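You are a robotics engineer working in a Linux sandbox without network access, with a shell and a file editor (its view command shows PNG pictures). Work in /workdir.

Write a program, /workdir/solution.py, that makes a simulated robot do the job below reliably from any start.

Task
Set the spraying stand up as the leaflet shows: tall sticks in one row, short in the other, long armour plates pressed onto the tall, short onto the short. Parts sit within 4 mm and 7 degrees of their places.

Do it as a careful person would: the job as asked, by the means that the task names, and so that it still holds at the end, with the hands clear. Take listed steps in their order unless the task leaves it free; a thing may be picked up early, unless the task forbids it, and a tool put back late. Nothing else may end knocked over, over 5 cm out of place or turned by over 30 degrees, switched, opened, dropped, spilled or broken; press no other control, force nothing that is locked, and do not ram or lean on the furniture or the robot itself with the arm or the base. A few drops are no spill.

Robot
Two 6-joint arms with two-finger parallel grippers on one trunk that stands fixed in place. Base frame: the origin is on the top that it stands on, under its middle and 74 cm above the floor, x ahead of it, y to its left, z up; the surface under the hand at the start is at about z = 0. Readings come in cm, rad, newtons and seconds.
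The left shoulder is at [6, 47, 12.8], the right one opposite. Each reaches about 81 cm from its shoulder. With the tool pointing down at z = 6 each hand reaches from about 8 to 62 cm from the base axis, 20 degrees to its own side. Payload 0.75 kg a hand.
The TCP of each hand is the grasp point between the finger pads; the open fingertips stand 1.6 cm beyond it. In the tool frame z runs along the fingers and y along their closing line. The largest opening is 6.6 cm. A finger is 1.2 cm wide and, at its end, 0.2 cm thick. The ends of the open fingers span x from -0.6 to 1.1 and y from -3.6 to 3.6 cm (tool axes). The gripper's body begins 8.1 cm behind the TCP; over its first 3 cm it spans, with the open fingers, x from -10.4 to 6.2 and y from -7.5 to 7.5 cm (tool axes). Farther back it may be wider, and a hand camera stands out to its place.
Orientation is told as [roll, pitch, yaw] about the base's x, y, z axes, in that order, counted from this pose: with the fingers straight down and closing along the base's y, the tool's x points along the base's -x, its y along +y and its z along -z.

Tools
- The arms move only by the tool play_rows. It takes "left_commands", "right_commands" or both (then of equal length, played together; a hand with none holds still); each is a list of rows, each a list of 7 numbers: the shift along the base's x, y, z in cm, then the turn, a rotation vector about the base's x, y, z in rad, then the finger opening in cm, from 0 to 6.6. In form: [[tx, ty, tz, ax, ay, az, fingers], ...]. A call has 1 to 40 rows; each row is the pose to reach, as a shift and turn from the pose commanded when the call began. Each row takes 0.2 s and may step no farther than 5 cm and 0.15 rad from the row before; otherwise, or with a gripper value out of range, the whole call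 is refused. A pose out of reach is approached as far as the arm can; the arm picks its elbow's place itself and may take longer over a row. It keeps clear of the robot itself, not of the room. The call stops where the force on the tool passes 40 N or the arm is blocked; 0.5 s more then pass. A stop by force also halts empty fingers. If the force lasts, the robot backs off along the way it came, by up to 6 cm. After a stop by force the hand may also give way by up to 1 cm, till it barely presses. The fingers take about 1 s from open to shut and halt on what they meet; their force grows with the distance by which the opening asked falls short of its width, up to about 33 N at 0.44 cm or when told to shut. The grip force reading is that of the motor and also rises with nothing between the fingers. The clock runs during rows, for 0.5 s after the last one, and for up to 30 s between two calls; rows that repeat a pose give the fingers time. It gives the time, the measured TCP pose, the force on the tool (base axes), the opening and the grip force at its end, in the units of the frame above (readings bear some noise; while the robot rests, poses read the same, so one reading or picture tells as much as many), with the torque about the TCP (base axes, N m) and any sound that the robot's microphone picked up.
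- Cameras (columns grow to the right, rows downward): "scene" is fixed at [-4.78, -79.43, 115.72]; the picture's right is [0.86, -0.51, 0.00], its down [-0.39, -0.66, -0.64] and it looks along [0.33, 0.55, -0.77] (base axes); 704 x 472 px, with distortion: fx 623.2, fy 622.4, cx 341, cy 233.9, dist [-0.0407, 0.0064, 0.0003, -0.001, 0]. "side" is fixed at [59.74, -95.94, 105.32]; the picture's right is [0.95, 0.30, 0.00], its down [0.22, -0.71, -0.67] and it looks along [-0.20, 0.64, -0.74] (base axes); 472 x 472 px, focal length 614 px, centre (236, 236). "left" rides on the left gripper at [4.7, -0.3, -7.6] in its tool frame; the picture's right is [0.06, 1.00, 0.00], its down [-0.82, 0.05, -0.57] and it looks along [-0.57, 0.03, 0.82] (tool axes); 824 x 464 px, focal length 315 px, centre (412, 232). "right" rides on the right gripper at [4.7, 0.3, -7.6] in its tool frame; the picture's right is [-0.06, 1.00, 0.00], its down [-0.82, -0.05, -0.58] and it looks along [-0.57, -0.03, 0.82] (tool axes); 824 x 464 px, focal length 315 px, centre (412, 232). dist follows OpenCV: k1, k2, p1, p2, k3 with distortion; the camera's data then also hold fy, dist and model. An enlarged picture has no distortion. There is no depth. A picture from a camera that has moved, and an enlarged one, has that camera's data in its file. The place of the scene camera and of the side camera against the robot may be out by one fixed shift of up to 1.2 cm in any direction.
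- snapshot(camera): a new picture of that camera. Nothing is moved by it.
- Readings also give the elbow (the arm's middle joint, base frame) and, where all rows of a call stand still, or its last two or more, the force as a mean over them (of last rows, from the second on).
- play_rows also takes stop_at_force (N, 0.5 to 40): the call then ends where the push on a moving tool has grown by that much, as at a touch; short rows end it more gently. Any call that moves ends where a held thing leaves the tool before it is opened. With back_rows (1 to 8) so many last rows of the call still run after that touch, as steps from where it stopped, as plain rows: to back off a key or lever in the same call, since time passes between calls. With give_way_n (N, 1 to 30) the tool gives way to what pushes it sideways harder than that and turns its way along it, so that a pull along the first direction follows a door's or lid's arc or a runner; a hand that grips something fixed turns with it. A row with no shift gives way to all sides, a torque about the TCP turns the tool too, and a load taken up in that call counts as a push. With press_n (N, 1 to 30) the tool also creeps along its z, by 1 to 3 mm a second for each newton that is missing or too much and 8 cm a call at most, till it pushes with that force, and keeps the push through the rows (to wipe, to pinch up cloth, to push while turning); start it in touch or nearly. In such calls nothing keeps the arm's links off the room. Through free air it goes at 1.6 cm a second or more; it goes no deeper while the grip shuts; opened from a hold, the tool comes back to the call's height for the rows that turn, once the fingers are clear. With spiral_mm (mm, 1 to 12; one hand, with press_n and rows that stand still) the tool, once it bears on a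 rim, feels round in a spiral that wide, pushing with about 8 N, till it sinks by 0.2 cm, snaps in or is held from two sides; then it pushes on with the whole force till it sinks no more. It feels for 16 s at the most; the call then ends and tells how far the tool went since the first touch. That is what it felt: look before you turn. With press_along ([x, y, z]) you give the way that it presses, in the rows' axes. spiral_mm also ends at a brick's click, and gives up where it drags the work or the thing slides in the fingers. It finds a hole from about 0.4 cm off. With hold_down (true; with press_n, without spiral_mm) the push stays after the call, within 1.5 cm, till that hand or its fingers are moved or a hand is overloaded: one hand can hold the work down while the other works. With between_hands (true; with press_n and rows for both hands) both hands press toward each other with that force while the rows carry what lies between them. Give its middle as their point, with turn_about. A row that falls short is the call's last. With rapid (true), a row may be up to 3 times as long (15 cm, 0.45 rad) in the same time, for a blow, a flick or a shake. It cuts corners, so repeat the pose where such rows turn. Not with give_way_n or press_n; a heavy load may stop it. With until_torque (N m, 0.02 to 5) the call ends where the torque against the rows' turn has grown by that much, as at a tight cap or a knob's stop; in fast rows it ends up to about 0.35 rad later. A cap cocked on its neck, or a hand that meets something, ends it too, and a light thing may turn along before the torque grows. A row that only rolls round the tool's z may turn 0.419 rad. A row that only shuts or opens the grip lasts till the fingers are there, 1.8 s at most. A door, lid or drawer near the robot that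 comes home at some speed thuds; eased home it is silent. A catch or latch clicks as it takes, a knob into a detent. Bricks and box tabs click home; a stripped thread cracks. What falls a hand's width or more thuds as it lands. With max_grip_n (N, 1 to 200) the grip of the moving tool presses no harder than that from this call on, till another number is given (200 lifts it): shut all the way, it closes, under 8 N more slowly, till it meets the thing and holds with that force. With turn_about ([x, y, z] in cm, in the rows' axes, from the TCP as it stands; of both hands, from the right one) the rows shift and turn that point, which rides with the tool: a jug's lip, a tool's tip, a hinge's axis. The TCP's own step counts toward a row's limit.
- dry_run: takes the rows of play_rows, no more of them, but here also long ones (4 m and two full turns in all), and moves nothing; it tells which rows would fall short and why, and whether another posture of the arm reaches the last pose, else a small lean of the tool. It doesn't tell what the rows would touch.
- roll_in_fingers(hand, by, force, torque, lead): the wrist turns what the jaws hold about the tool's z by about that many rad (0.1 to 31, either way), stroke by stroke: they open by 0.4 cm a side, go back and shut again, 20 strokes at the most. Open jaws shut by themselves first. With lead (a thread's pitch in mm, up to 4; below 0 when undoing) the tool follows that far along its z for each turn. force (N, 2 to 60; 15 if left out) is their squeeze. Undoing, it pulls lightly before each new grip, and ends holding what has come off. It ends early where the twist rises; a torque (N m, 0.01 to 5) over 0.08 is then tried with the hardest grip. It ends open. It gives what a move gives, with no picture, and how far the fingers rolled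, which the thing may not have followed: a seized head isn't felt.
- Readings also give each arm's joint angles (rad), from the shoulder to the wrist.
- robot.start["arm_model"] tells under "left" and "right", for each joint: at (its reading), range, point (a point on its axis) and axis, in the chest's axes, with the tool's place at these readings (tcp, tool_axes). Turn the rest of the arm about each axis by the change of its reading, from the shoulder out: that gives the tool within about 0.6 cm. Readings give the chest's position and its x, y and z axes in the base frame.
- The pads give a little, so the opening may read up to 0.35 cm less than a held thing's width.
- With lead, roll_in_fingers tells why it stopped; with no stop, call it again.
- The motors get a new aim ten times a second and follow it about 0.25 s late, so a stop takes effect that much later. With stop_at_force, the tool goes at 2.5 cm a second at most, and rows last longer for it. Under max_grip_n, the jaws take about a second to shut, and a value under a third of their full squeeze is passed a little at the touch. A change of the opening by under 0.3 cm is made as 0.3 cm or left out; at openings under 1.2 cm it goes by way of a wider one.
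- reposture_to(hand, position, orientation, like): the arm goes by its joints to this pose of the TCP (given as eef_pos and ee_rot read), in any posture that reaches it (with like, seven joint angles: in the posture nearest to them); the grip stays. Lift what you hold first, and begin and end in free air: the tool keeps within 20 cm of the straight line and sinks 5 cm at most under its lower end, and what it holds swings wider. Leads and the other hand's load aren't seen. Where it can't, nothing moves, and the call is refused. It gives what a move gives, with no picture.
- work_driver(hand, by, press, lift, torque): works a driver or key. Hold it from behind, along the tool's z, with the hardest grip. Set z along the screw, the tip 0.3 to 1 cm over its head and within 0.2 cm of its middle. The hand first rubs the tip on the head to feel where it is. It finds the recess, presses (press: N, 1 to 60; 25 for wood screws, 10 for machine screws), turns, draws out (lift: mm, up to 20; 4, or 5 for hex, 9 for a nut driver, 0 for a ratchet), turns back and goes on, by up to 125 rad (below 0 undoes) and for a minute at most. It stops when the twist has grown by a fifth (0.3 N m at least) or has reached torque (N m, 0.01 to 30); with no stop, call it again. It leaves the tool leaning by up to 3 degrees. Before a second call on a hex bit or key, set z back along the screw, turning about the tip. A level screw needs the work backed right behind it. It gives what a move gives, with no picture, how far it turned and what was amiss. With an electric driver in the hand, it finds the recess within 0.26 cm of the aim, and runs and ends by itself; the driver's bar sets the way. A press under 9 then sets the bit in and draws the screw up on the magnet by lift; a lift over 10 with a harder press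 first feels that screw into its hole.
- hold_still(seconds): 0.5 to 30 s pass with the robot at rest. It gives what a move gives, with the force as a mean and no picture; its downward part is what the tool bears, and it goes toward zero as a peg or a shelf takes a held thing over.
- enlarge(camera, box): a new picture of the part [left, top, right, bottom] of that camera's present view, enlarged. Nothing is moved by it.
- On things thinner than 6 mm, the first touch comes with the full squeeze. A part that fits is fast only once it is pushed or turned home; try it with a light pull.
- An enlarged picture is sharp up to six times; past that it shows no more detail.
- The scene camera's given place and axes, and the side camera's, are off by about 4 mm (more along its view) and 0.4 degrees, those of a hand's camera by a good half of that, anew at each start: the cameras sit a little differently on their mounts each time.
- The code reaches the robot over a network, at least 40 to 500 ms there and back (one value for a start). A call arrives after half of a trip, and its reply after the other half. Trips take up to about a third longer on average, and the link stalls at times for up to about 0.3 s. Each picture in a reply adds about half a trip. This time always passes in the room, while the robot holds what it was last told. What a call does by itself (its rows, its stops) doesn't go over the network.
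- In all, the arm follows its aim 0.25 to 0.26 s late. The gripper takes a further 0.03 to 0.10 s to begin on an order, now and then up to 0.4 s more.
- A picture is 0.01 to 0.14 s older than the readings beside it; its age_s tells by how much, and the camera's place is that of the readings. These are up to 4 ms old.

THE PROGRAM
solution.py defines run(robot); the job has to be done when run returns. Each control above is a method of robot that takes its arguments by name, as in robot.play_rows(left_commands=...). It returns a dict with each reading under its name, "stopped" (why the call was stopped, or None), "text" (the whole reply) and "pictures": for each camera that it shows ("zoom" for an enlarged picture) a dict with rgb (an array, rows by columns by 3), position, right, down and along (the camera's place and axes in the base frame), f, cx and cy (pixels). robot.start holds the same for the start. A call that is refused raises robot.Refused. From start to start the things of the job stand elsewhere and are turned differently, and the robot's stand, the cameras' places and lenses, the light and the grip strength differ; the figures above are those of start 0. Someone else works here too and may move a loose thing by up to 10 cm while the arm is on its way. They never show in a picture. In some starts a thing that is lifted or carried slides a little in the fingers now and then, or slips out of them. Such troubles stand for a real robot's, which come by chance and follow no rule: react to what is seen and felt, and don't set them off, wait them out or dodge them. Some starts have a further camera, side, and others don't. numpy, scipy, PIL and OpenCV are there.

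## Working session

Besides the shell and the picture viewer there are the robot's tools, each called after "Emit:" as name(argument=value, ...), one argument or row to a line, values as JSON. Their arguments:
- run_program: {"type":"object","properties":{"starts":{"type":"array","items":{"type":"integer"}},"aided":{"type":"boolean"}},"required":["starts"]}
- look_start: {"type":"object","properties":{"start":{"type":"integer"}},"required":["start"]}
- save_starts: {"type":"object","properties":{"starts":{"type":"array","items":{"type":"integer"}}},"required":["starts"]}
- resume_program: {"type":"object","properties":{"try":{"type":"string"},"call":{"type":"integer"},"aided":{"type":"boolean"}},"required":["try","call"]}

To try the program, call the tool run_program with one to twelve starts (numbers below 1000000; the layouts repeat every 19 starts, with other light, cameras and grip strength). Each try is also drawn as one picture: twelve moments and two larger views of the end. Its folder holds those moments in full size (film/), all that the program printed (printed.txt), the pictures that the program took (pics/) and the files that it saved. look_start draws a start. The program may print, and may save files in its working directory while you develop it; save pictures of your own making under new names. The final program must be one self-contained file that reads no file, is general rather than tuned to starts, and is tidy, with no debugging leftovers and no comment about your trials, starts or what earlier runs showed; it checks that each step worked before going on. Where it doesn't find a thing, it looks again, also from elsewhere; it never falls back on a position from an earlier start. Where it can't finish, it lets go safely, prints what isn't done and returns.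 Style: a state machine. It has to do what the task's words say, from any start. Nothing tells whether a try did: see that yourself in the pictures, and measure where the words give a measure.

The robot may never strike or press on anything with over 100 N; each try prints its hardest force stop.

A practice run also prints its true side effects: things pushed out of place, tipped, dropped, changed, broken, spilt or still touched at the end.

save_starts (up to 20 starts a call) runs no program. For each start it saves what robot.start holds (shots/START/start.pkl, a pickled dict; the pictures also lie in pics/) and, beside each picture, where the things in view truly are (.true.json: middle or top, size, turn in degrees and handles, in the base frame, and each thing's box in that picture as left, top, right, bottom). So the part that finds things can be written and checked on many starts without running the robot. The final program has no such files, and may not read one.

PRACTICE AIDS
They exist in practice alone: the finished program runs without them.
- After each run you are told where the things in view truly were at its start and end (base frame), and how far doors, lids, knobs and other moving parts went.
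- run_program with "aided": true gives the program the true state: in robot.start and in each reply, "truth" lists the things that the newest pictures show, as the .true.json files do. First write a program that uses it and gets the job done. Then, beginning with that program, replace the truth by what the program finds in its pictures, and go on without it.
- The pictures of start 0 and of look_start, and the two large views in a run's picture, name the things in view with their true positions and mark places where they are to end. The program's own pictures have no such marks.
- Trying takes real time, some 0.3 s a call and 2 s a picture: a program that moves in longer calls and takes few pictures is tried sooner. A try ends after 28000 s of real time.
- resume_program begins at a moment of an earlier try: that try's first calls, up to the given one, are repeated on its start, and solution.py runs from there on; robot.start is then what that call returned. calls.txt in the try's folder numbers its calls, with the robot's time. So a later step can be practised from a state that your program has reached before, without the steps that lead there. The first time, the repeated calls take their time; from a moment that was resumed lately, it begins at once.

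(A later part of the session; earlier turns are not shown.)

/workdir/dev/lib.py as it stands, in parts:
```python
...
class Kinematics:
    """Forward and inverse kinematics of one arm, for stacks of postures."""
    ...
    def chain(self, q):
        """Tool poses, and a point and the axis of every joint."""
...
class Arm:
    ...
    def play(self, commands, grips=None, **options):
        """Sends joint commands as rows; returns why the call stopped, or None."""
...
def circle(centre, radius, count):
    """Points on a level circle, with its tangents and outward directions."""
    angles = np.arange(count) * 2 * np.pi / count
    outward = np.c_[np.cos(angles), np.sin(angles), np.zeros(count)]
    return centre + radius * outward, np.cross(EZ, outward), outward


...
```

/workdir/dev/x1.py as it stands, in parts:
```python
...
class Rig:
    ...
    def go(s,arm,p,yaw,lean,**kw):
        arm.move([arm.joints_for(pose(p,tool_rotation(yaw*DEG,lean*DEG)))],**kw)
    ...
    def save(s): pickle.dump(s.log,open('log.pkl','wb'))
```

```bash
cd /workdir; cat src/40_locate.py dev/x1.py dev/x1r.py dev/build.sh
```

```text
# ------------------------------------------------- the mat, the stand, the hand

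def top_view(view, colour, z, low, high, scale):
    """A colour mask laid flat at height z: rows along x, columns along y."""
    xs, ys = (np.arange(low[k], high[k], 1 / scale) for k in (0, 1))
    points = np.stack([*np.meshgrid(xs, ys, indexing="ij"), np.full((len(xs), len(ys)), z)], -1)
    image = view.free if colour is None else view.masks[colour] * view.free
    return sample(image, view.project(points))


def mat_border(step):
    corners = np.c_[np.array([[1, 1], [-1, 1], [-1, -1], [1, -1]]) * MAT_HALF, np.full(4, MAT_TOP)]
    points, tangents = stacked(segment(corners[k - 1], corners[k], step) for k in range(4))
    return points, tangents, np.cross(tangents, EZ)


def mat_grid():
    x1, y1 = MAT_HALF - GRID_MARGIN
    xs, ys = (np.arange(-half + GRID_STEP, half - 1, GRID_STEP) for half in MAT_HALF)
    return stacked([segment((x, -y1, MAT_TOP), (x, y1, MAT_TOP), 0.7) for x in xs]
                   + [segment((-x1, y, MAT_TOP), (x1, y, MAT_TOP), 0.7) for y in ys])


def border_match(view, cameras, mats):
    """How well the mat's outline fits the picture, for each pair of camera and mat poses."""
    points, _, outward = mat_border(2.5)
    frames = np.linalg.inv(cameras) @ mats
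    contrast = (view.masks["mat"] - view.masks["wood"]) * view.free
    total = 0
    for depth in (-2.5, -1.2, -0.4, 0.4, 1.2, 2.5):
        local = (points + depth * outward) @ np.swapaxes(frames[:, :3, :3], 1, 2) + frames[:, None, :3, 3]
        pixels = local[..., :2] / np.maximum(local[..., 2:], 0.5) * view.f + view.centre
        total = total - np.sign(depth) * sample(contrast, pixels).sum(1)
    return total / (6 * len(points))


def find_mat(views):
    """The mat's pose from the fixed cameras, or None."""
    scale, low, high = 2, np.array([-15.0, -90.0]), np.array([90.0, 90.0])
    contrast = sum(top_view(view, "mat", MAT_TOP, low, high, scale)
                   - top_view(view, "wood", MAT_TOP, low, high, scale) for view in views) / len(views)
    cells = np.moveaxis(np.mgrid[-100:101, -100:101], 0, -1) / scale
    best = (0.0, None)
    for yaw in np.arange(-45, 45.1, 0.5) * DEG:
        beyond = np.max(np.abs(cells @ rot(EZ * yaw)[:2, :2]) - MAT_HALF, -1)
        kernel = np.clip(-beyond * scale, -1, 1) * (beyond < 4)
        scores = cv2.filter2D(contrast, -1, kernel / np.abs(kernel).sum(), borderType=cv2.BORDER_CONSTANT)
        if scores.max() > best[0]:
            best = scores.max(), flat_pose(*(np.unravel_index(scores.argmax(), scores.shape) + low * scale) / scale, yaw)
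    return best[1] if best[0] > 0.3 else None


def find_stand(views, mat):
    """x, y and yaw of the stand from its white rings, or None."""
    scale = 6
    low, high = mat[:2, 3] - MAT_HALF, mat[:2, 3] + MAT_HALF
    radii = np.hypot(*np.mgrid[-10:11, -10:11]) / scale
    ring, surround = (radii > 0.45) & (radii < RING_RADIUS), (radii > 1.1) & (radii < 1.65)
    votes = []
    for view in views:
        white = top_view(view, "white", STAND_TOP, low, high, scale)
        other = sum(top_view(view, name, STAND_TOP, low, high, scale) for name in ("white", "mat", "wood"))
        votes.append(np.maximum(0, cv2.filter2D(white, -1, ring / ring.sum())
                                - 2 * cv2.filter2D(other, -1, surround / surround.sum())))
    votes = cv2.GaussianBlur(np.max(votes, 0), (0, 0), 1.5)
    peaks = np.argwhere((votes > 0.15) & (votes == cv2.dilate(votes, np.ones((15, 15))))) / scale + low
    best = None
    for a, b in itertools.permutations(peaks, 2):
        if abs(np.linalg.norm(b - a) - 3 * HOLE_PITCH) < 0.7 and b[1] > a[1]:
            yaw = np.arctan2(a[0] - b[0], b[1] - a[1])
            for first in (0, 4):
                place = np.r_[a - apply(flat_pose(0, 0, yaw), HOLES[first])[:2], yaw]
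                misses = np.linalg.norm(apply(flat_pose(*place), HOLES)[:, None, :2] - peaks, axis=2).min(1)
                if np.sum(misses < 0.6) >= 7 and (best is None or np.median(misses) < best[0]):
                    best = np.median(misses), place
    return None if best is None else best[1]


class Locator:
    """Finds a hand camera's true pose from the mat and the stand, and learns the arm's errors from it."""
    FLOOR = np.diag(np.r_[[0.015] * 3, [0.04 * DEG] * 3, 0.01, 0.01, 0.03 * DEG] ** 2)

    def __init__(self, calibration, mat):
        self.calibration, self.mat = calibration, mat
        self.stand_known = False
        self.grid, self.border = mat_grid(), mat_border(0.7)
        self.rings = stacked(circle(hole, RING_RADIUS, 20) for hole in HOLES)

    def _place(self, arm, view, q, x):
        """Sets the view's poses by the state x; returns how camera and stand follow that state."""
        block = self.calibration.blocks[arm.name]
        errors = x[block] + np.vstack([np.zeros(Calibration.SIZE), 1e-5 * np.eye(Calibration.SIZE)])
        tools = arm.tool_at(q, errors)
        cameras = tools @ np.array([arm.camera_in_tool(e) for e in errors])
        view.tool, view.T = tools[0], cameras[0]
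        H = np.zeros((9, len(x)))
        H[:3, block] = (cameras[1:, :3, 3] - view.T[:3, 3]).T / 1e-5
        H[3:6, block] = rotvec(cameras[1:, :3, :3] @ view.T[:3, :3].T).T / 1e-5
        H[6:, :3] = np.eye(3)
        return H

    def _marks(self, view, x, reach):
        """Found marks: their points in their own frame, whether on the stand, normals and pixels."""
        kinds = [(self.mat, *self.grid, None, "mat"), (self.mat, *self.border, "mat")]
        if self.stand_known:
            kinds.append((flat_pose(*x[:3]), *self.rings, "white"))
        marks = []
        for frame, local, tangents, outward, colour in kinds:
            points, R = apply(frame, local), frame[:3, :3]
            use = view.shows(points) & (np.linalg.norm(points - view.T[:3, 3], axis=1) < 55)
            limit = min(reach, 5) if colour == "white" else reach
            found, normals, pixels = view.trace(points[use], tangents[use] @ R.T,
                                                None if outward is None else outward[use] @ R.T, colour, limit)
            weight = 0.3 if outward is not None and colour == "mat" else 1.0
            marks.append((local[use][found], np.full(found.sum(), colour == "white"), normals, pixels,
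                          np.full(found.sum(), weight)))
        return stacked(marks)

    def _fit(self, arm, view, q, x, reaches):
        """Iterated Kalman update from the state x; returns the state, its covariance and the marks that fit."""
        x0, P = self.calibration.x, self.calibration.P
        H = self._place(arm, view, q, x)
        for reach in reaches:
            local, on_stand, normals, pixels, trust = self._marks(view, x, reach)
            for scale in (max(0.7 * reach, 2.0), max(0.35 * reach, 1.2)):
                points = np.where(on_stand[:, None], apply(flat_pose(*x[:3]), local), apply(self.mat, local))
                misses = np.nan_to_num(np.sum((pixels - view.project(points)) * normals, 1), nan=99)
                G = view.gradient(points, normals)
                swing = np.cross(points - [*x[:2], 0], G)[:, 2]
                A = np.c_[-G, -np.cross(points - view.T[:3, 3], G), np.c_[G[:, :2], swing] * on_stand[:, None]]
                weighted = A.T * trust * robust_weights(misses, scale) / 1.5 ** 2
                blur = np.linalg.inv(np.eye(9) + weighted @ A @ self.FLOOR)
                information, pull = blur @ weighted @ A, blur @ weighted @ misses
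                gain = P @ H.T @ np.linalg.inv(np.eye(9) + information @ H @ P @ H.T)
                x = x0 + gain @ (pull + information @ H @ (x - x0))
                H = self._place(arm, view, q, x)
        P = P - gain @ information @ H @ P
        return x, (P + P.T) / 2, int(np.sum(np.abs(misses) < 1.2)), len(misses)

    def _guesses(self, arm, view, q):
        """Likely states of an arm that is not calibrated yet, by the mat's outline."""
        calibration, random = self.calibration, np.random.default_rng(0)
        block = calibration.blocks[arm.name]
        states = random.multivariate_normal(calibration.x, calibration.P, 2500, method="eigh")
        for spread in (0.4, 0.2, 0.1, None):
            cameras = arm.tool_at(q, states[:, block]) @ arm.camera_in_tool()
            best = states[np.argsort(border_match(view, cameras, self.mat))[::-1][:20]]
            if spread is None:
                best[:, block][:, Calibration.EYE] = calibration.x[block][Calibration.EYE]
                return best[:5]
            noise = random.multivariate_normal(0 * calibration.x, calibration.P, 1000, method="eigh")
            states = np.repeat(best, 50, 0) + spread * noise

    def locate(self, arm, view):
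        """Sets the view's true pose; returns how many marks bear it out."""
        calibration = self.calibration
        q = arm.kin.inverse(view.T @ inv(arm.eye))
        q = q if np.all(np.abs(q - arm.q) < 0.02) else arm.q
        calibration.forget_play(arm.name, q - arm.q_seen)
        arm.q_seen = q
        H = self._place(arm, view, q, calibration.x)
        view.hide_fingers(arm.opening)
        variances = np.diag(H @ calibration.P @ H.T)
        doubt = view.f * np.sqrt(variances[:3].max() / 20 ** 2 + variances[3:6].max())
        starts = self._guesses(arm, view, q) if doubt > 8 else [calibration.x]
        reaches = (12, 8, 4, 3) if doubt > 2.5 else (6, 3)
        x, P, fitting, total = max((self._fit(arm, view, q, x, reaches) for x in starts), key=lambda fit: fit[2])
        good = fitting >= max(0.6 * total, 120 if doubt > 8 else 25)
        if good:
            calibration.x, calibration.P = x, P
        self._place(arm, view, q, calibration.x)
        view.hide_fingers(arm.opening)
        return fitting if good else 0



import pickle,time
np.set_printoptions(precision=2,suppress=True,linewidth=200)
class Rig:
    def __init__(s,robot):
        s.robot=robot;st=robot.start;s.log=[]
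        s.bal={c:white_balance(p['rgb']) for c,p in st['pictures'].items()}
        s.mat=find_mat([View(st['pictures'][c],s.bal[c]) for c in('scene','side') if c in s.bal])
        s.cal=Calibration(('left','right'),np.r_[s.mat[:2,3],0])
        s.arms={h:Arm(robot,h,s.cal) for h in('left','right')}
        s.loc=Locator(s.cal,s.mat)
    def look(s,arm,tag=''):
        p=s.robot.snapshot(camera=arm.name)['pictures'][arm.name]
        v=View(p,s.bal[arm.name]);T0=arm.tool;t=time.time();n=s.loc.locate(arm,v)
        d=offset(T0,arm.tool)
        print(tag,arm.name,'marks',n,'jump',d[:3],d[3:]/DEG,round(time.time()-t,1))
        s.log.append(dict(tag=tag,arm=arm.name,p=p,T=v.T,tool=v.tool,q=arm.q,opening=arm.opening,stand=s.cal.stand,mat=s.mat,bal=s.bal[arm.name]))
        return v
    def go(s,arm,p,yaw,lean,**kw):
        arm.move([arm.joints_for(pose(p,tool_rotation(yaw*DEG,lean*DEG)))],**kw)
    def calib(s):
        m=s.mat[:3,3]
        for h,a in s.arms.items():
            s.go(a,m+[0,a.side*37,25],-90*a.side,-10)
        for h,a in s.arms.items():
            vs=[s.look(a)]
            for dp,yaw,lean in(([-8,25,22],0,-15),([-10,20,20],-180,-5),([4,17,20],-70,5),([-6,22,17],-45,20),([6,32,20],40,0)):
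                s.go(a,m+np.array(dp)*[1,a.side,1],yaw*a.side,lean);vs.append(s.look(a))
            if not s.loc.stand_known:
                st=find_stand(vs,s.mat);print('stand',st-np.r_[m[:2],0]);s.cal.x[:3]=st;s.loc.stand_known=True
            e=s.cal.errors(h);print(e[:6]/DEG,e[6:12]*1000,e[18:24],e[24:]/DEG)
            s.go(a,[22,a.side*40,26],0,0)
    def save(s): pickle.dump(s.log,open('log.pkl','wb'))
def run(robot):
    g=Rig(robot)
    try:
        g.calib();a=g.arms['left'];m=g.mat[:3,3]
        T=pose(m+[4,14,16],tool_rotation(-60*DEG,25*DEG));rng=np.random.default_rng(0)
        for k in range(10):
            T=shifted(T,rng.normal(size=3)*(1.5 if k%2 else 0.2)*[1,1,0.5]);o=[]
            for i in range(4):
                a.move([a.joints_for(T)],speed=1.0 if k else 4);o.append(np.linalg.norm(a.tool[:3,3]-T[:3,3]))
            print(np.array(o),(a.joints_for(T)-a.q)*1000,a.slack*1000)
            if k%3==0: g.look(a)
    finally: g.save()
#!/bin/bash
cd /workdir; cat src/*.py > dev/lib.py; cat src/*.py "$@" > solution.py; python3 -m py_compile solution.py
```

```bash
cd /workdir; ls runs/005_start0 runs/005_start0/film | head -40; cat runs/005_start0/printed.txt | tail -20; tail -c 3000 runs/005_start0/calls.txt; head -c 1500 v/a1.txt; cat dev/ut.py | head -60
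```

```text
runs/005_start0:
calls.txt
film
film.png
log.pkl
pics
printed.txt
solution.py

runs/005_start0/film:
00_0s.png
01_0s.png
02_8s.png
03_8s.png
04_16s.png
05_16s.png
06_24s.png
07_24s.png
08_30s.png
09_30s.png
10_34s.png
11_34s.png
 left marks 130 jump [-0.1   0.09  0.08] [-0.24 -0.11 -0.13] 0.0
stand [ 6.05 -0.04 -0.01]
[-1.05 -0.24  0.48  4.13  3.06  1.73] [ 0.   -1.67 -1.14 -2.43 -4.81  0.  ] [ 1.95  1.43  0.14  0.1  -0.05  0.15] [-0.05 -0.1  -0.1 ]
Traceback (most recent call last):
  File "solution.py", line 715, in run
    g.calib();a=g.arms['left'];m=g.mat[:3,3]
    ~~~~~~~^^
  File "solution.py", line 710, in calib
    s.go(a,[22,a.side*40,26],0,0)
    ~~~~^^^^^^^^^^^^^^^^^^^^^^^^^
  File "solution.py", line 698, in go
    arm.move([arm.joints_for(pose(p,tool_rotation(yaw*DEG,lean*DEG)))],**kw)
    ~~~~~~~~^^^^^^^^^^^^^^^^^^^^^^^^^^^^^^^^^^^^^^^^^^^^^^^^^^^^^^^^^^^^^^^^
  File "solution.py", line 333, in move
    raise Trouble(f"the {self.name} arm was stopped: {stopped}")
<run_path>.Trouble: the left arm was stopped: stopped in row 10 (left hand): the arm was blocked; the commanded pose is now the measured one
1 4.6 s play_rows
2 8.1 s play_rows
3 8.3 s snapshot
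4 12.2 s play_rows
5 12.5 s snapshot
6 16.2 s play_rows
7 19.5 s play_rows
8 19.7 s snapshot
9 24.0 s play_rows
10 24.2 s snapshot
11 26.5 s play_rows
12 26.7 s snapshot
13 30.4 s play_rows
14 30.6 s snapshot
15 33.6 s play_rows
start 0 ['scene', 'right', 'left', 'side'] [33.21, 11.79, 22.5] [34.92, -22.87, 24.94] [-0.01, 0.01, 12.8] [6.0, 47.0, 0.0] [6.0, -47.0, 0.0] [ -4.78 -79.43 115.72] (472, 704, 3) 623.2 (464, 824, 3) 314.8
    long bent armour plate [15.6, -7.0, 0.7] [4.4, 1.8, 1.3] -141.0 0 [0.0, 1.3]
    long bent armour plate [25.6, 23.4, 1.5] [4.4, 1.8, 1.3] 119.0 0 [0.8, 2.1]
    long bent armour plate [35.1, 4.6, 1.5] [4.4, 1.8, 1.3] -14.0 0 [0.8, 2.1]
    long bent armour plate [48.5, 31.5, 1.0] [4.4, 1.8, 1.3] -19.0 30 [0.0, 2.0]
    short bent armour plate [23.2, -6.7, 1.5] [3.0, 1.8, 1.3] 99.0 0 [0.8, 2.1]
    short bent armour plate [27.6, -32.7, 1.5] [3.0, 1.8, 1.3] 81.0 0 [0.8, 2.1]
    short bent armour plate [38.7, -24.5, 1.5] [3.0, 1.8, 1.3] 83.0 0 [0.8, 2.1]
    short bent armour plate [46.2, -48.2, 1.5] [3.0, 1.8, 1.3] 133.0 0 [0.8, 2.1]
    short painting stick [44.0, -44.0, 4.6] [1.2, 1.2, 6.9] -90.0 0 [1.1, 8.0]
    short painting stick [44.0, -39.0, 4.6] [1.2, 1.2, 6.9] -90.0 0 [1.1, 8.0]
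    short painting stick [44.0, -34.0, 4.6] [1.2, 1.2, 6.9] -90.0 0 [1.1, 8.0]
    short painting stick [44.0, -29.0, 4.6] [1.2, 1.2, 6.9] -90.0 0 [1.1, 8.0]
    tall painting stick [44.0, 9.0, 6.1] [1.2, 1.2, 9.9] -90.0 0 [1.1, 11.0]
    tall painting stick [44.0, 14.0, 6.1] [1.2, 1.2, 9.9] -90.0 0 [1.1, 11.0]
    tall painting stick [44.0, 19.0, 6.1] [1.2, 1.2, 9.9] -90.0 0 [1.1, 11.0]
    tall painting stick [44.0, 24.0, 6.1] [1.2, 1.2, 9.9] -90.0 0 [1.1, 11.0]
start 1 ['scene', 'righimport sys; sys.path.insert(0,'/workdir/dev')
from base import *
import json,glob
np.set_printoptions(precision=2,suppress=True,linewidth=200)
def camR(p):
    M=np.array([p['right'],p['down'],p['along']]).T
    u,_,v=np.linalg.svd(M); return u@v
def proj(p,X,R=None,c=None):
    R=camR(p) if R is None else R; c=np.array(p['position']) if c is None else c
    Y=(np.asarray(X,float)-c)@R
    x=Y[...,0]/Y[...,2]; y=Y[...,1]/Y[...,2]
    if 'dist' in p:
        k1,k2,p1,p2,k3=p['dist']; r=x*x+y*y; g=1+k1*r+k2*r*r+k3*r**3
        x,y=x*g+2*p1*x*y+p2*(r+2*x*x),y*g+p1*(r+2*y*y)+2*p2*x*y
    return np.stack([x*p['f']+p['cx'],y*p.get('fy',p['f'])+p['cy']],-1)
def ortho(p,z,x0,x1,y0,y1,s,R=None,c=None):
    xs=np.arange(x1,x0,-1/s); ys=np.arange(y1,y0,-1/s)
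    X=np.stack([*np.meshgrid(xs,ys,indexing='ij'),np.full((len(xs),len(ys)),z)],-1)
    u=proj(p,X,R,c).astype(np.float32)
    return cv2.remap(p['rgb'],u[...,0],u[...,1],cv2.INTER_LINEAR)
def snaps(L):
    out=[];last=None
    for e in L:
        if e[0]=='go': last=e
        if e[0]=='snap': out.append((list(e[2]['pictures'].values())[0],last))
    return out
def save(n,im): cv2.imwrite('/workdir/v/'+n+'.png',im[:,:,::-1])
```

View /workdir/start0/pics/000_scene.png

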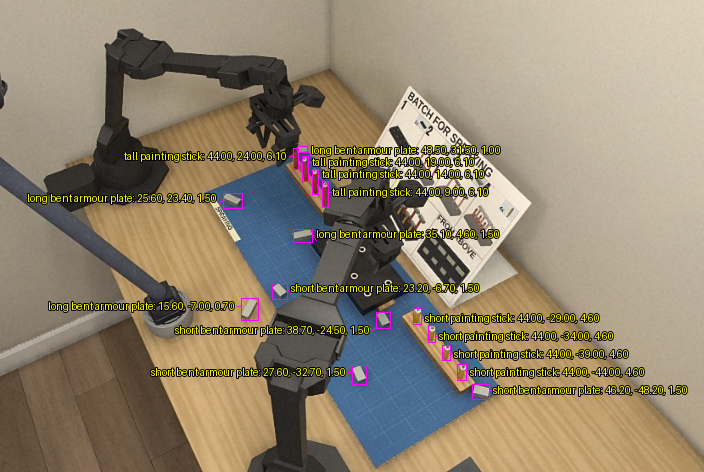

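```bash
cd /workdir; cat > dev/x0.py <<'E'


import pickle,time
np.set_printoptions(precision=2,suppress=True,linewidth=200)
class Spy:
    def __init__(s,robot): s.r=robot; s.calls=[]; s.start=robot.start; s.Refused=robot.Refused
    def __getattr__(s,n):
        f=getattr(s.r,n)
        def g(**k):
            r=f(**k); s.calls.append((n,k,{a:b for a,b in r.items() if a!='pictures'},list(r.get('pictures',{})))); return r
        return g
    def dump(s): pickle.dump(s.calls,open('calls.pkl','wb'))
E
cat > dev/x2r.py <<'E'
def run(robot):
    robot=Spy(robot);g=Rig(robot)
    try:
        a=g.arms['left'];m=g.mat[:3,3];out=[]
        for h,b in g.arms.items(): g.go(b,m+[0,b.side*37,25],-90*b.side,-10)
        g.go(a,m+[6,32,20],40,0)
        try: g.go(a,[22,40,26],0,0)
        except Trouble as e: print(e,a.reply['text'][:900])
        rng=np.random.default_rng(0)
        for p,yaw,lean in(([4,14,17],-60,25),([-3,30,10],0,0)):
            g.go(a,m+p,yaw,lean,speed=3);q0=a.q.copy()
            for k in range(40):
                q=a.q.copy();s=a.slack.copy();c=q+rng.uniform(-1,1,6)*np.array([10,20,18,16,16,16])*1e-3-0.1*(q-q0);t=a.reply['t']
                a.play(np.array([c,c]));out.append((q,s,c,a.q.copy(),a.reply['t']-t))
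        pickle.dump(out,open('steps.pkl','wb'))
    finally: g.save();robot.dump()
E
dev/build.sh dev/x0.py dev/x1.py dev/x2r.py
```

```text
(no output)
```

Emit:
run_program(
  starts=[0,3],
)

```text
start 0: the program ran to its end; ended at 112 s after 86 calls; force stops 0; side effects: none; picture: runs/006_start0/film.png
truly, at the start (base frame, cm): tall painting stick middle [44.0, 9.0, 6.1], turned -90.0 degrees; tall painting stick middle [44.0, 14.0, 6.1], turned -90.0 degrees; tall painting stick middle [44.0, 19.0, 6.1], turned -90.0 degrees; tall painting stick middle [44.0, 24.0, 6.1], turned -90.0 degrees; short painting stick middle [44.0, -29.0, 4.6], turned -90.0 degrees; short painting stick middle [44.0, -34.0, 4.6], turned -90.0 degrees; short painting stick middle [44.0, -39.0, 4.6], turned -90.0 degrees; short painting stick middle [44.0, -44.0, 4.6], turned -90.0 degrees; long bent armour plate middle [35.1, 4.6, 1.5], turned -14.0 degrees; long bent armour plate middle [48.5, 31.5, 1.0], turned -19.0 degrees; long bent armour plate middle [15.6, -7.0, 0.7], turned -141.0 degrees; long bent armour plate middle [25.6, 23.4, 1.5], turned 119.0 degrees; short bent armour plate middle [38.7, -24.5, 1.5], turned 83.0 degrees; short bent armour plate middle [46.2, -48.2, 1.5], turned 133.0 degrees; short bent armour plate middle [23.2, -6.7, 1.5], turned 99.0 degrees; short bent armour plate middle [27.6, -32.7, 1.5], turned 81.0 degrees
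truly, at the end (base frame, cm): tall painting stick middle [44.0, 9.0, 6.1], turned -90.0 degrees; tall painting stick middle [44.0, 14.0, 6.1], turned -90.0 degrees; tall painting stick middle [44.0, 19.0, 6.1], turned -90.0 degrees; tall painting stick middle [44.0, 24.0, 6.1], turned -90.0 degrees; short painting stick middle [44.0, -29.0, 4.6], turned -90.0 degrees; short painting stick middle [44.0, -34.0, 4.6], turned -90.0 degrees; short painting stick middle [44.0, -39.0, 4.6], turned -90.0 degrees; short painting stick middle [44.0, -44.0, 4.6], turned -90.0 degrees; long bent armour plate middle [35.1, 4.6, 1.5], turned -14.0 degrees; long bent armour plate middle [48.5, 31.5, 1.0], turned -19.0 degrees; long bent armour plate middle [15.6, -7.0, 0.7], turned -141.0 degrees; long bent armour plate middle [25.6, 23.4, 1.5], turned 119.0 degrees; short bent armour plate middle [38.7, -24.5, 1.5], turned 83.0 degrees; short bent armour plate middle [46.2, -48.2, 1.5], turned 133.0 degrees; short bent armour plate middle [23.2, -6.7, 1.5], turned 99.0 degrees; short bent armour plate middle [27.6, -32.7, 1.5], turned 81.0 degrees

start 3: the program ran to its end; ended at 126 s after 86 calls; force stops 0; side effects: none; picture: runs/006_start3/film.png
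truly, at the start (base frame, cm): tall painting stick middle [44.0, 19.0, 6.1], turned -90.0 degrees; tall painting stick middle [44.0, 24.0, 6.1], turned -90.0 degrees; tall painting stick middle [44.0, 29.0, 6.1], turned -90.0 degrees; tall painting stick middle [44.0, 34.0, 6.1], turned -90.0 degrees; short painting stick middle [44.0, -19.0, 4.6], turned -90.0 degrees; short painting stick middle [44.0, -24.0, 4.6], turned -90.0 degrees; short painting stick middle [44.0, -29.0, 4.6], turned -90.0 degrees; short painting stick middle [44.0, -34.0, 4.6], turned -90.0 degrees; long bent armour plate middle [48.3, 16.0, 1.5], turned 71.0 degrees; long bent armour plate middle [31.6, 37.7, 1.5], turned 63.0 degrees; long bent armour plate middle [22.7, 22.3, 1.5], turned 138.0 degrees; long bent armour plate middle [27.0, 1.4, 1.5], turned 35.0 degrees; short bent armour plate middle [44.5, -14.8, 1.5], turned -143.0 degrees; short bent armour plate middle [51.5, -30.3, 1.0], turned -89.0 degrees; short bent armour plate middle [26.1, 8.8, 1.5], turned 76.0 degrees; short bent armour plate middle [24.0, -25.1, 1.5], turned -17.0 degrees
truly, at the end (base frame, cm): tall painting stick middle [44.0, 19.0, 6.1], turned -89.0 degrees; tall painting stick middle [44.0, 24.0, 6.1], turned -90.0 degrees; tall painting stick middle [44.0, 29.0, 6.1], turned -90.0 degrees; tall painting stick middle [44.0, 34.0, 6.1], turned -90.0 degrees; short painting stick middle [44.0, -19.0, 4.6], turned -90.0 degrees; short painting stick middle [44.0, -24.0, 4.6], turned -90.0 degrees; short painting stick middle [44.0, -29.0, 4.6], turned -90.0 degrees; short painting stick middle [44.0, -34.0, 4.6], turned -90.0 degrees; long bent armour plate middle [48.3, 16.0, 1.5], turned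 71.0 degrees; long bent armour plate middle [31.6, 37.7, 1.5], turned 63.0 degrees; long bent armour plate middle [22.7, 22.3, 1.5], turned 138.0 degrees; long bent armour plate middle [27.0, 1.4, 1.5], turned 35.0 degrees; short bent armour plate middle [44.5, -14.8, 1.5], turned -143.0 degrees; short bent armour plate middle [51.5, -30.3, 1.0], turned -89.0 degrees; short bent armour plate middle [26.1, 8.8, 1.5], turned 76.0 degrees; short bent armour plate middle [24.0, -25.1, 1.5], turned -17.0 degrees
```

```bash
cd /workdir; cat > dev/a13.py <<'E'
import pickle,numpy as np,cv2
np.set_printoptions(precision=3,suppress=True,linewidth=200)
im=np.full((900,1500,3),255,np.uint8)
for si,s in enumerate((0,3)):
    o=pickle.load(open(f'runs/006_start{s}/steps.pkl','rb'))
    for i,(q,sl,c,q1,dt) in enumerate(o):
        for j in range(6):
            x=(c-q)[j]*1000;y=(q1-q)[j]*1000
            cx,cy=250+500*(j%3),225+450*(j//3)
            cv2.circle(im,(int(cx+x*10),int(cy-y*14)),3,[(255,0,0),(255,160,0),(0,0,255),(0,160,0)][si*2+(i>=40)],-1)
for j in range(6):
    cx,cy=250+500*(j%3),225+450*(j//3)
    cv2.line(im,(cx-220,cy),(cx+220,cy),0);cv2.line(im,(cx,cy-210),(cx,cy+210),0)
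    for k in range(-20,21,5): cv2.line(im,(cx+10*k,cy-5),(cx+10*k,cy+5),0);cv2.line(im,(cx-5,cy+14*k),(cx+5,cy+14*k),0) if abs(k)<=15 else 0
cv2.imwrite('v/steps.png',im)
C=pickle.load(open('runs/006_start0/calls.pkl','rb'))
print(C[3][2]['text'],C[3][3]);print(np.array(C[3][1]['left_commands']))
E
python3 dev/a13.py
```

```text
t: 15.7
left_eef_pos: [21.77, 40.11, 26.42]
left_ee_rot: [-0.014, -0.003, -0.005]
left_force: [4.0, -1.8, 3.1]
left_ft_torque: [-0.08, -0.24, 0.03]
left_opening: 6.6
left_grasp_force: 0.0
left_joint angles: [0.4, -0.614, 0.0, 1.995, 0.012, 1.752, 0.394]
left_elbow: [-5.39, 51.78, 40.78]
right_eef_pos: [35.94, -46.07, 25.0]
right_ee_rot: [0.024, 0.168, 1.574]
right_force: [4.5, 1.3, 2.4]
right_ft_torque: [0.05, 0.06, -0.04]
right_opening: 6.6
right_grasp_force: 0.1
right_joint angles: [0.138, -0.171, 0.0, 1.698, -0.164, 1.662, -1.445]
right_elbow: [6.71, -46.91, 43.41]
left joints allow a turn about the tool's z of: [3.316, -2.618]
chest position: [-0.01, 0.01, 12.8]
chest axes: [[1.0, 0.0, 0.0], [0.0, 1.0, 0.0], [0.0, 0.0, 1.0]] []
[[ -1.006   1.208   1.045  -0.001   0.     -0.044   6.6  ]
 [ -3.182   3.61    2.882  -0.003  -0.     -0.133   6.6  ]
 [ -5.55    5.965   4.37   -0.006  -0.     -0.222   6.6  ]
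 [ -8.077   8.247   5.499  -0.008  -0.001  -0.311   6.6  ]
 [-10.727  10.428   6.265  -0.01   -0.001  -0.4     6.6  ]
 [-13.461  12.487   6.665  -0.011  -0.002  -0.489   6.6  ]
 [-16.24   14.404   6.703  -0.013  -0.003  -0.578   6.6  ]
 [-19.023  16.162   6.387  -0.015  -0.003  -0.667   6.6  ]
 [-20.403  16.978   6.099  -0.016  -0.004  -0.711   6.6  ]
 [-20.403  16.978   6.099  -0.016  -0.004  -0.711   6.6  ]]
```

View /workdir/v/steps.png

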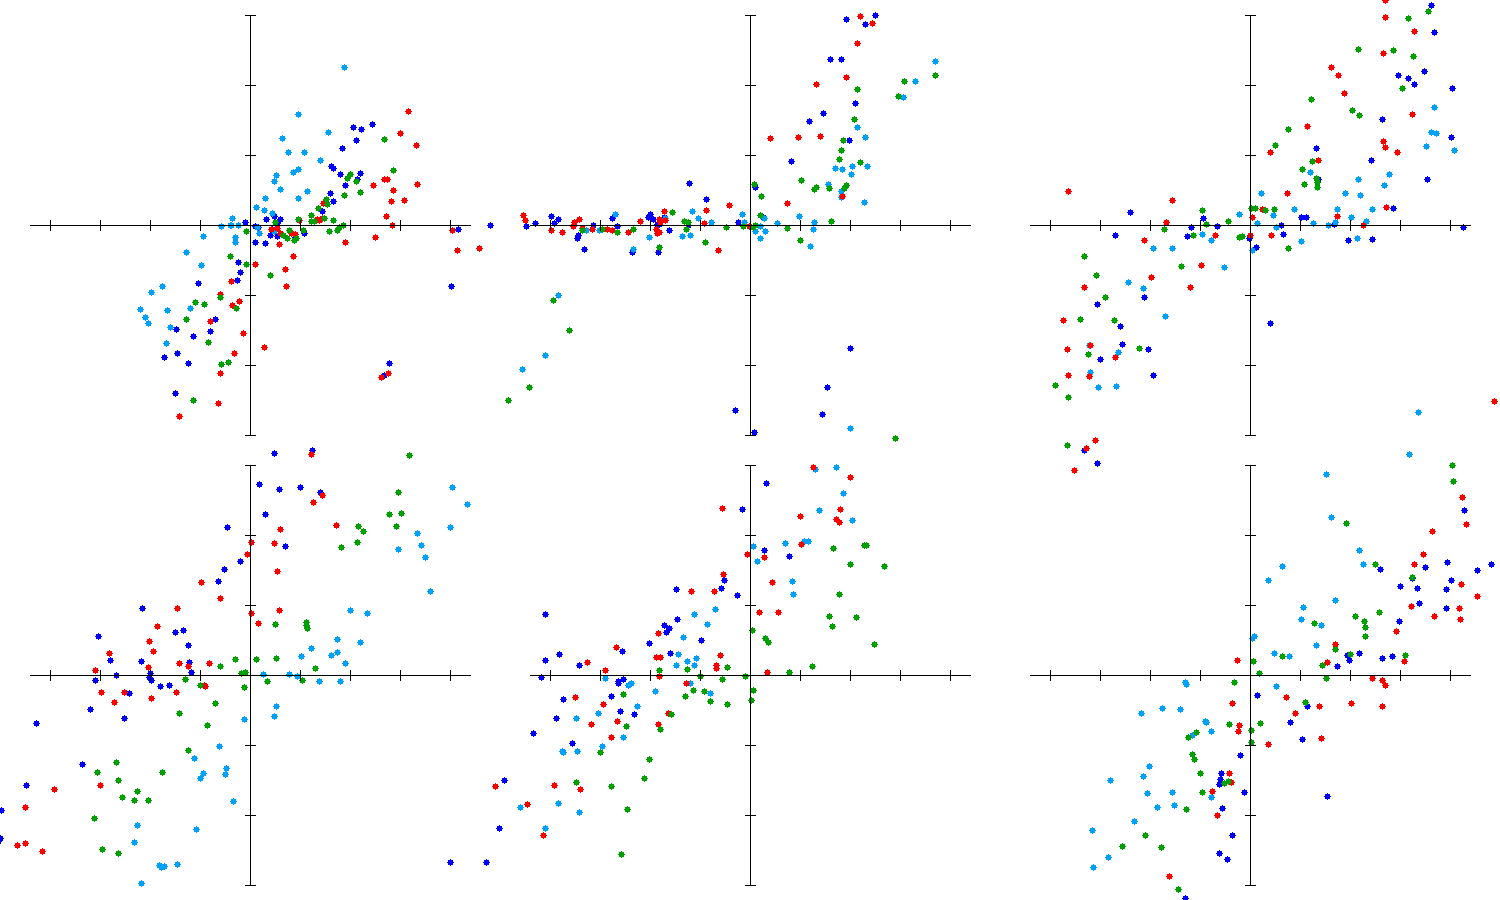

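```bash
cd /workdir; cat > dev/a14.py <<'E'
import pickle,numpy as np,cv2,sys
np.set_printoptions(precision=1,suppress=True,linewidth=200)
im=np.full((1080,1500,3),255,np.uint8)
o=pickle.load(open(f'runs/006_start{sys.argv[1]}/steps.pkl','rb'))
for h in (0,1):
  oo=o[40*h:40*h+40]
  c=np.array([e[2] for e in oo]);q=np.array([e[3] for e in oo]);m=q.mean(0)
  for j in range(6):
    for arr,col in((c,(0,0,255)),(q,(255,0,0))):
        P=np.c_[20+750*h+np.arange(40)*18,90+180*j-(arr[:,j]-m[j])*2500].astype(np.int32)
        cv2.polylines(im,[P],False,col,1,cv2.LINE_AA)
        for p in P: cv2.circle(im,tuple(p),2,col,-1)
cv2.imwrite('v/steps.png',im)
C=pickle.load(open(f'runs/006_start{sys.argv[1]}/calls.pkl','rb'))
for e in C[5:20]: print(e[2]['t'],e[2]['left_eef_pos'],e[2]['left_ee_rot'],e[2]['left_joint angles'])
E
python3 dev/a14.py 0
```

```text
21.1 [39.94, 4.99, 16.92] [-0.019, -0.417, -1.054] [0.853, 0.367, 0.0, 1.321, 0.115, 1.051, -0.241]
22.2 [39.43, 4.98, 16.18] [-0.038, -0.391, -1.072] [0.853, 0.379, 0.0, 1.319, 0.136, 1.073, -0.269]
23.4 [39.2, 5.21, 16.05] [-0.038, -0.373, -1.079] [0.855, 0.379, 0.0, 1.319, 0.134, 1.091, -0.272]
24.5 [39.6, 5.32, 16.5] [-0.035, -0.377, -1.082] [0.848, 0.38, 0.0, 1.302, 0.134, 1.103, -0.279]
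25.6 [39.06, 5.29, 16.28] [-0.063, -0.361, -1.072] [0.848, 0.384, 0.0, 1.302, 0.155, 1.122, -0.281]
26.7 [39.03, 5.03, 16.69] [-0.07, -0.372, -1.08] [0.848, 0.384, 0.0, 1.292, 0.168, 1.124, -0.293]
27.8 [38.9, 5.17, 15.4] [-0.075, -0.342, -1.087] [0.848, 0.403, 0.0, 1.299, 0.169, 1.129, -0.302]
28.9 [38.72, 5.01, 15.44] [-0.089, -0.344, -1.08] [0.848, 0.405, 0.0, 1.297, 0.182, 1.133, -0.302]
30.0 [39.0, 5.55, 14.55] [-0.093, -0.318, -1.087] [0.836, 0.419, 0.0, 1.297, 0.185, 1.147, -0.321]
31.1 [39.01, 5.42, 14.81] [-0.103, -0.326, -1.094] [0.831, 0.419, 0.0, 1.292, 0.201, 1.148, -0.337]
32.2 [39.21, 5.28, 15.19] [-0.102, -0.337, -1.089] [0.831, 0.419, 0.0, 1.281, 0.201, 1.148, -0.333]
33.3 [39.56, 5.52, 14.43] [-0.105, -0.321, -1.075] [0.824, 0.433, 0.0, 1.281, 0.199, 1.15, -0.325]
34.5 [39.49, 5.52, 13.65] [-0.117, -0.304, -1.063] [0.824, 0.447, 0.0, 1.281, 0.202, 1.152, -0.316]
35.6 [39.07, 5.44, 13.27] [-0.12, -0.295, -1.063] [0.831, 0.449, 0.0, 1.292, 0.201, 1.152, -0.309]
36.7 [38.94, 5.26, 13.17] [-0.133, -0.3, -1.054] [0.831, 0.449, 0.0, 1.297, 0.215, 1.141, -0.309]
```

View /workdir/v/steps.png

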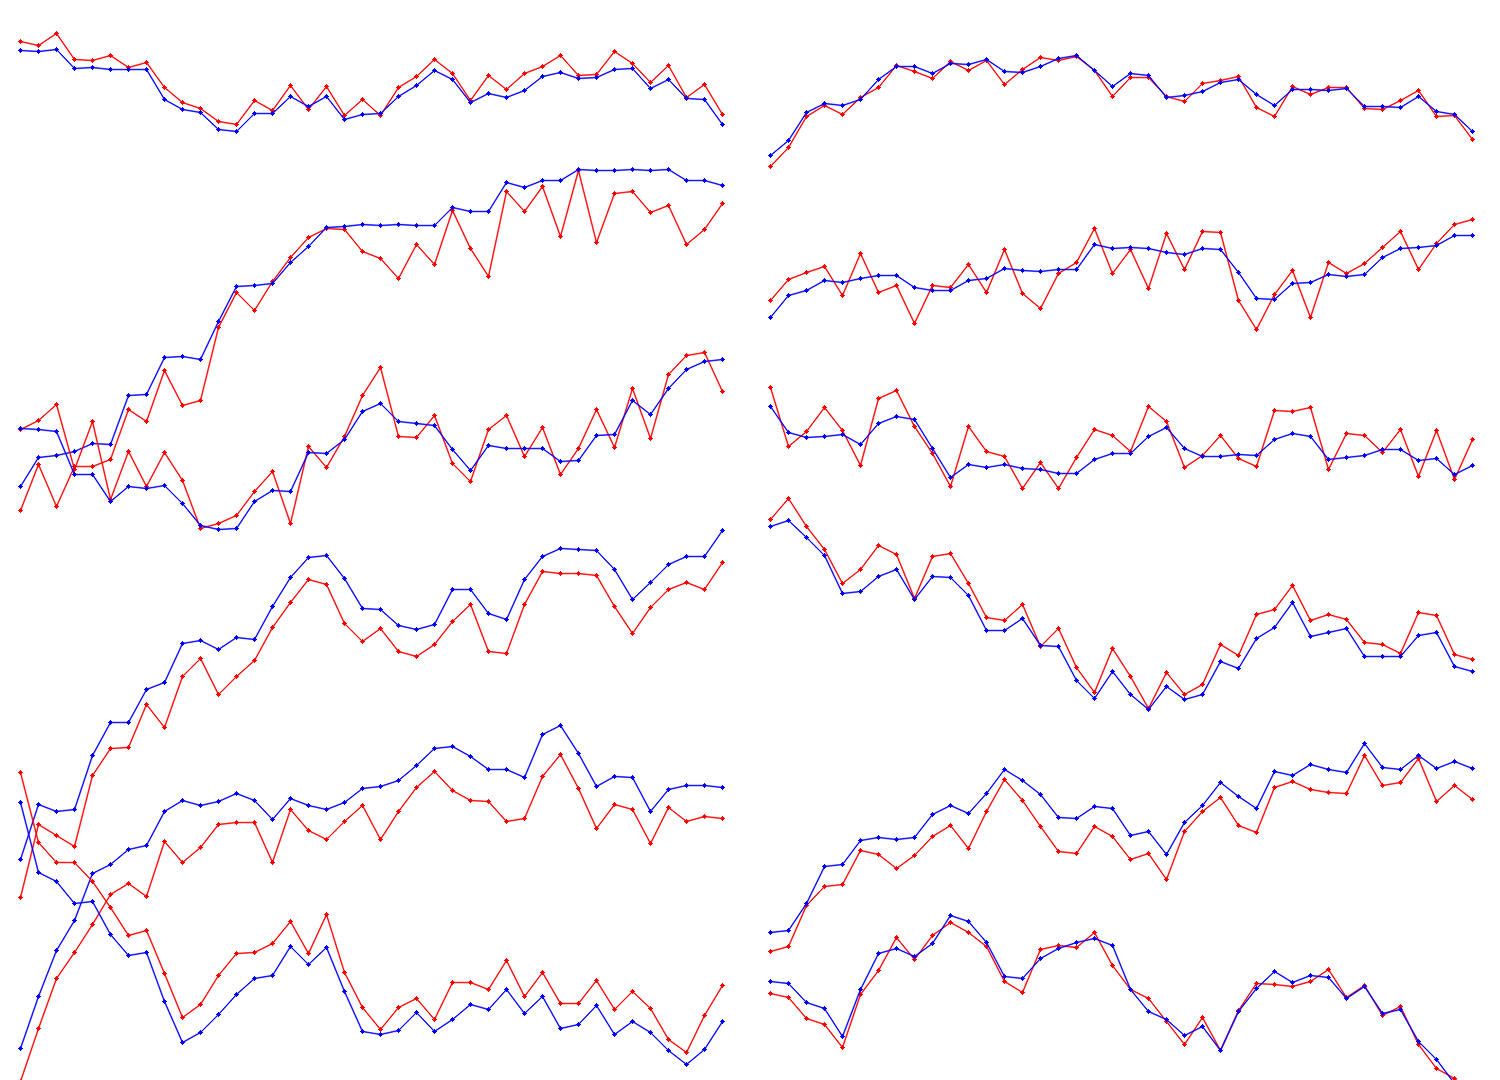

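```bash
cd /workdir; cat > dev/a15.py <<'E'
import pickle,numpy as np
from scipy.optimize import least_squares
np.set_printoptions(precision=2,suppress=True,linewidth=200)
for s in (0,3):
  o=pickle.load(open(f'runs/006_start{s}/steps.pkl','rb'))
  for h in (0,1):
    oo=o[40*h+1:40*h+40]
    q=np.array([e[0] for e in oo])*1e3;c=np.array([e[2] for e in oo])*1e3;q1=np.array([e[3] for e in oo])*1e3
    out=[]
    for j in range(6):
        def f(p):
            e=c[:,j]-q[:,j]-p[0]-p[3]*(q[:,j]-q[:,j].mean())/100
            return q1[:,j]-q[:,j]-(np.sign(e)*np.maximum(0,np.abs(e)-p[1])*(1-p[2])+p[2]*e)
        r=min((least_squares(f,[o_,5,0.05,0]) for o_ in(-10,0,10)),key=lambda r:r.cost)
        out.append([*r.x,np.std(r.fun)])
    print(s,h);print(np.array(out).T)
C=pickle.load(open(f'runs/006_start0/calls.pkl','rb'))
Q=np.array([e[2]['left_joint angles'] for e in C]);print(np.unique(Q[5:45,0]),np.unique(Q[5:45,3]))
E
python3 dev/a15.py
```

```text
0 0
[[  3.68 -14.82   2.1  -11.97 -14.25  10.41]
 [  1.69  15.01   9.01   3.21   6.14  12.28]
 [ -0.12   0.07   0.21   0.12   0.31   0.73]
 [  5.4    3.85  -7.34  -0.44   5.34   6.1 ]
 [  1.23   1.56   4.15   2.17   3.     2.45]]
0 1
[[-0.96 -3.7   3.21  5.91 -8.63 -0.93]
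 [10.18  9.9   9.66  5.05 12.93  5.38]
 [ 0.72 -0.    0.13  0.51  0.67  0.69]
 [ 8.68 -0.65 -2.08  1.97  0.32 -2.65]
 [ 1.55  1.18  1.65  1.83  2.06  2.97]]
3 0
[[  8.4  -15.21  -1.77  -8.67  -9.71   9.36]
 [  1.72  14.07  10.08   4.06  13.18   2.32]
 [ -0.55   0.02   0.27   0.35   0.6   -0.54]
 [ -2.68   1.38  38.64   2.53  -1.97   5.56]
 [  2.03   2.19   3.89   2.41   3.1    3.46]]
3 1
[[  5.79  -4.03  -2.74  -0.76  -1.07   5.1 ]
 [  3.03  10.57   5.46   5.87   6.85   9.79]
 [  0.25   0.12   0.16   0.47   0.18   0.68]
 [ -1.41   7.48 -10.9    1.76  23.92  -0.18]
 [  1.7    1.5    2.19   1.9    2.31   2.77]]
[0.82 0.83 0.83 0.83 0.83 0.83 0.83 0.84 0.84 0.84 0.84 0.84 0.84 0.85 0.85 0.85 0.85] [1.28 1.29 1.29 1.3  1.3  1.3  1.3  1.31 1.31 1.31 1.31 1.31 1.32 1.32 1.32 1.32 1.32 1.33 1.33 1.33 1.33 1.35 1.35]
```

```bash
cd /workdir; cat > dev/a16.py <<'E'
import pickle,numpy as np,sys,cv2
sys.path.insert(0,'dev')
from lib import *
np.set_printoptions(precision=2,suppress=True,linewidth=200)
im=np.full((900,1500,3),255,np.uint8)
for si,s in enumerate((0,3)):
  st=pickle.load(open(f'shots/{s}/start.pkl','rb'));kin=Kinematics(st['arm_model']['left'],np.array(st['chest position']))
  o=pickle.load(open(f'runs/006_start{s}/steps.pkl','rb'));C=pickle.load(open(f'runs/006_start{s}/calls.pkl','rb'))
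  C=[e for e in C if len(e[1].get('left_commands',[]))==2]
  print(len(C),C[3][2]['text'][:700] if s==0 else '')
  for h in (0,1):
    X=[];Y=[]
    for e,r in zip(o[40*h:40*h+40],C[40*h:]):
        T,P,A=kin.chain(e[3]);F=np.array(r[2]['left_force']);M=np.array(r[2]['left_ft_torque'])
        tau=np.sum(A*(np.cross(T[:3,3]-P,F)/100+M),1);X.append((e[2]-e[3])*1e3);Y.append(tau)
    X=np.array(X);Y=np.array(Y);out=[]
    for j in range(6):
        p=np.polyfit(X[:,j],Y[:,j],1);out.append([p[0]*1e3,-p[1]/p[0],np.std(np.polyval(p,X[:,j])-Y[:,j])/abs(p[0]),Y[:,j].min(),Y[:,j].max()])
        cx,cy=250+500*(j%3),225+450*(j//3)
        for x,y in zip(X[:,j],Y[:,j]): cv2.circle(im,(int(cx+x*9),int(cy-y*[100,40,60,300,300,600][j])),3,[(255,0,0),(255,160,0),(0,0,255),(0,160,0)][si*2+h],-1)
    print(np.array(out).T)
for j in range(6):
    cx,cy=250+500*(j%3),225+450*(j//3)
    cv2.line(im,(cx-220,cy),(cx+220,cy),0);cv2.line(im,(cx,cy-210),(cx,cy+210),0)
cv2.imwrite('v/steps.png',im)
E
python3 dev/a16.py
```

```text
80 t: 24.5
left_eef_pos: [39.6, 5.32, 16.5]
left_ee_rot: [-0.035, -0.377, -1.082]
left_force: [-7.3, 6.5, -4.4]
left_ft_torque: [-0.12, -0.19, 0.04]
left_opening: 6.6
left_grasp_force: 0.2
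left_joint angles: [0.848, 0.38, 0.0, 1.302, 0.134, 1.103, -0.279]
left_elbow: [17.0, 34.49, 38.39]
right_eef_pos: [35.87, -46.15, 25.02]
right_ee_rot: [0.024, 0.167, 1.573]
right_force: [2.6, 1.5, 0.2]
right_ft_torque: [0.06, 0.03, 0.01]
right_opening: 6.6
right_grasp_force: 0.0
right_joint angles: [0.138, -0.175, 0.0, 1.7, -0.164, 1.662, -1.445]
right_elbow: [6.71, -46.91, 43.41]
left joints allow a turn about the tool's z of: [2.793, -3.316]
chest position: [-0.01, 0.01, 12.8]
chest axes: [[1.0, 0.0, 0.0],
[[ -40.01  -48.1  -168.82  -12.55  -42.28   -1.12]
 [   5.64   -7.1     4.59  -12.01   -9.08    3.84]
 [  10.     21.      9.55   12.82   29.42   25.24]
 [  -0.99   -1.87   -3.16   -0.36   -2.32   -0.06]
 [   0.92    2.33    3.53    0.23    2.18    0.06]]
[[ -27.67  -50.58 -185.03   -6.7    40.83   -0.59]
 [  -1.27    1.13    3.69    5.28   -7.3    10.72]
 [   6.2    13.14    4.16   17.38   18.19   45.12]
 [  -0.46   -1.38   -2.88   -0.26   -1.85   -0.04]
 [   0.46    1.44    2.88    0.32    1.36    0.06]]
80 
[[ -38.81  -54.96 -148.15  -19.59   -4.22   -2.12]
 [   8.04   -9.45   -0.87   -9.42   -3.89    5.23]
 [   7.95   12.4     7.59    7.11  208.72   16.37]
 [  -0.88   -1.3    -2.59   -0.34   -1.82   -0.1 ]
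 [   0.67    1.54    2.41    0.23    1.54    0.05]]
[[ -11.44  -52.02 -154.57  -24.3   -14.9    -3.26]
 [   1.66   -1.9    -2.91   -2.22   -6.48    3.5 ]
 [  14.84    8.53    5.69    4.15   41.08   12.68]
 [  -0.39   -0.87   -2.52   -0.36   -1.3    -0.07]
 [   0.54    1.34    1.83    0.29    1.18    0.07]]
```

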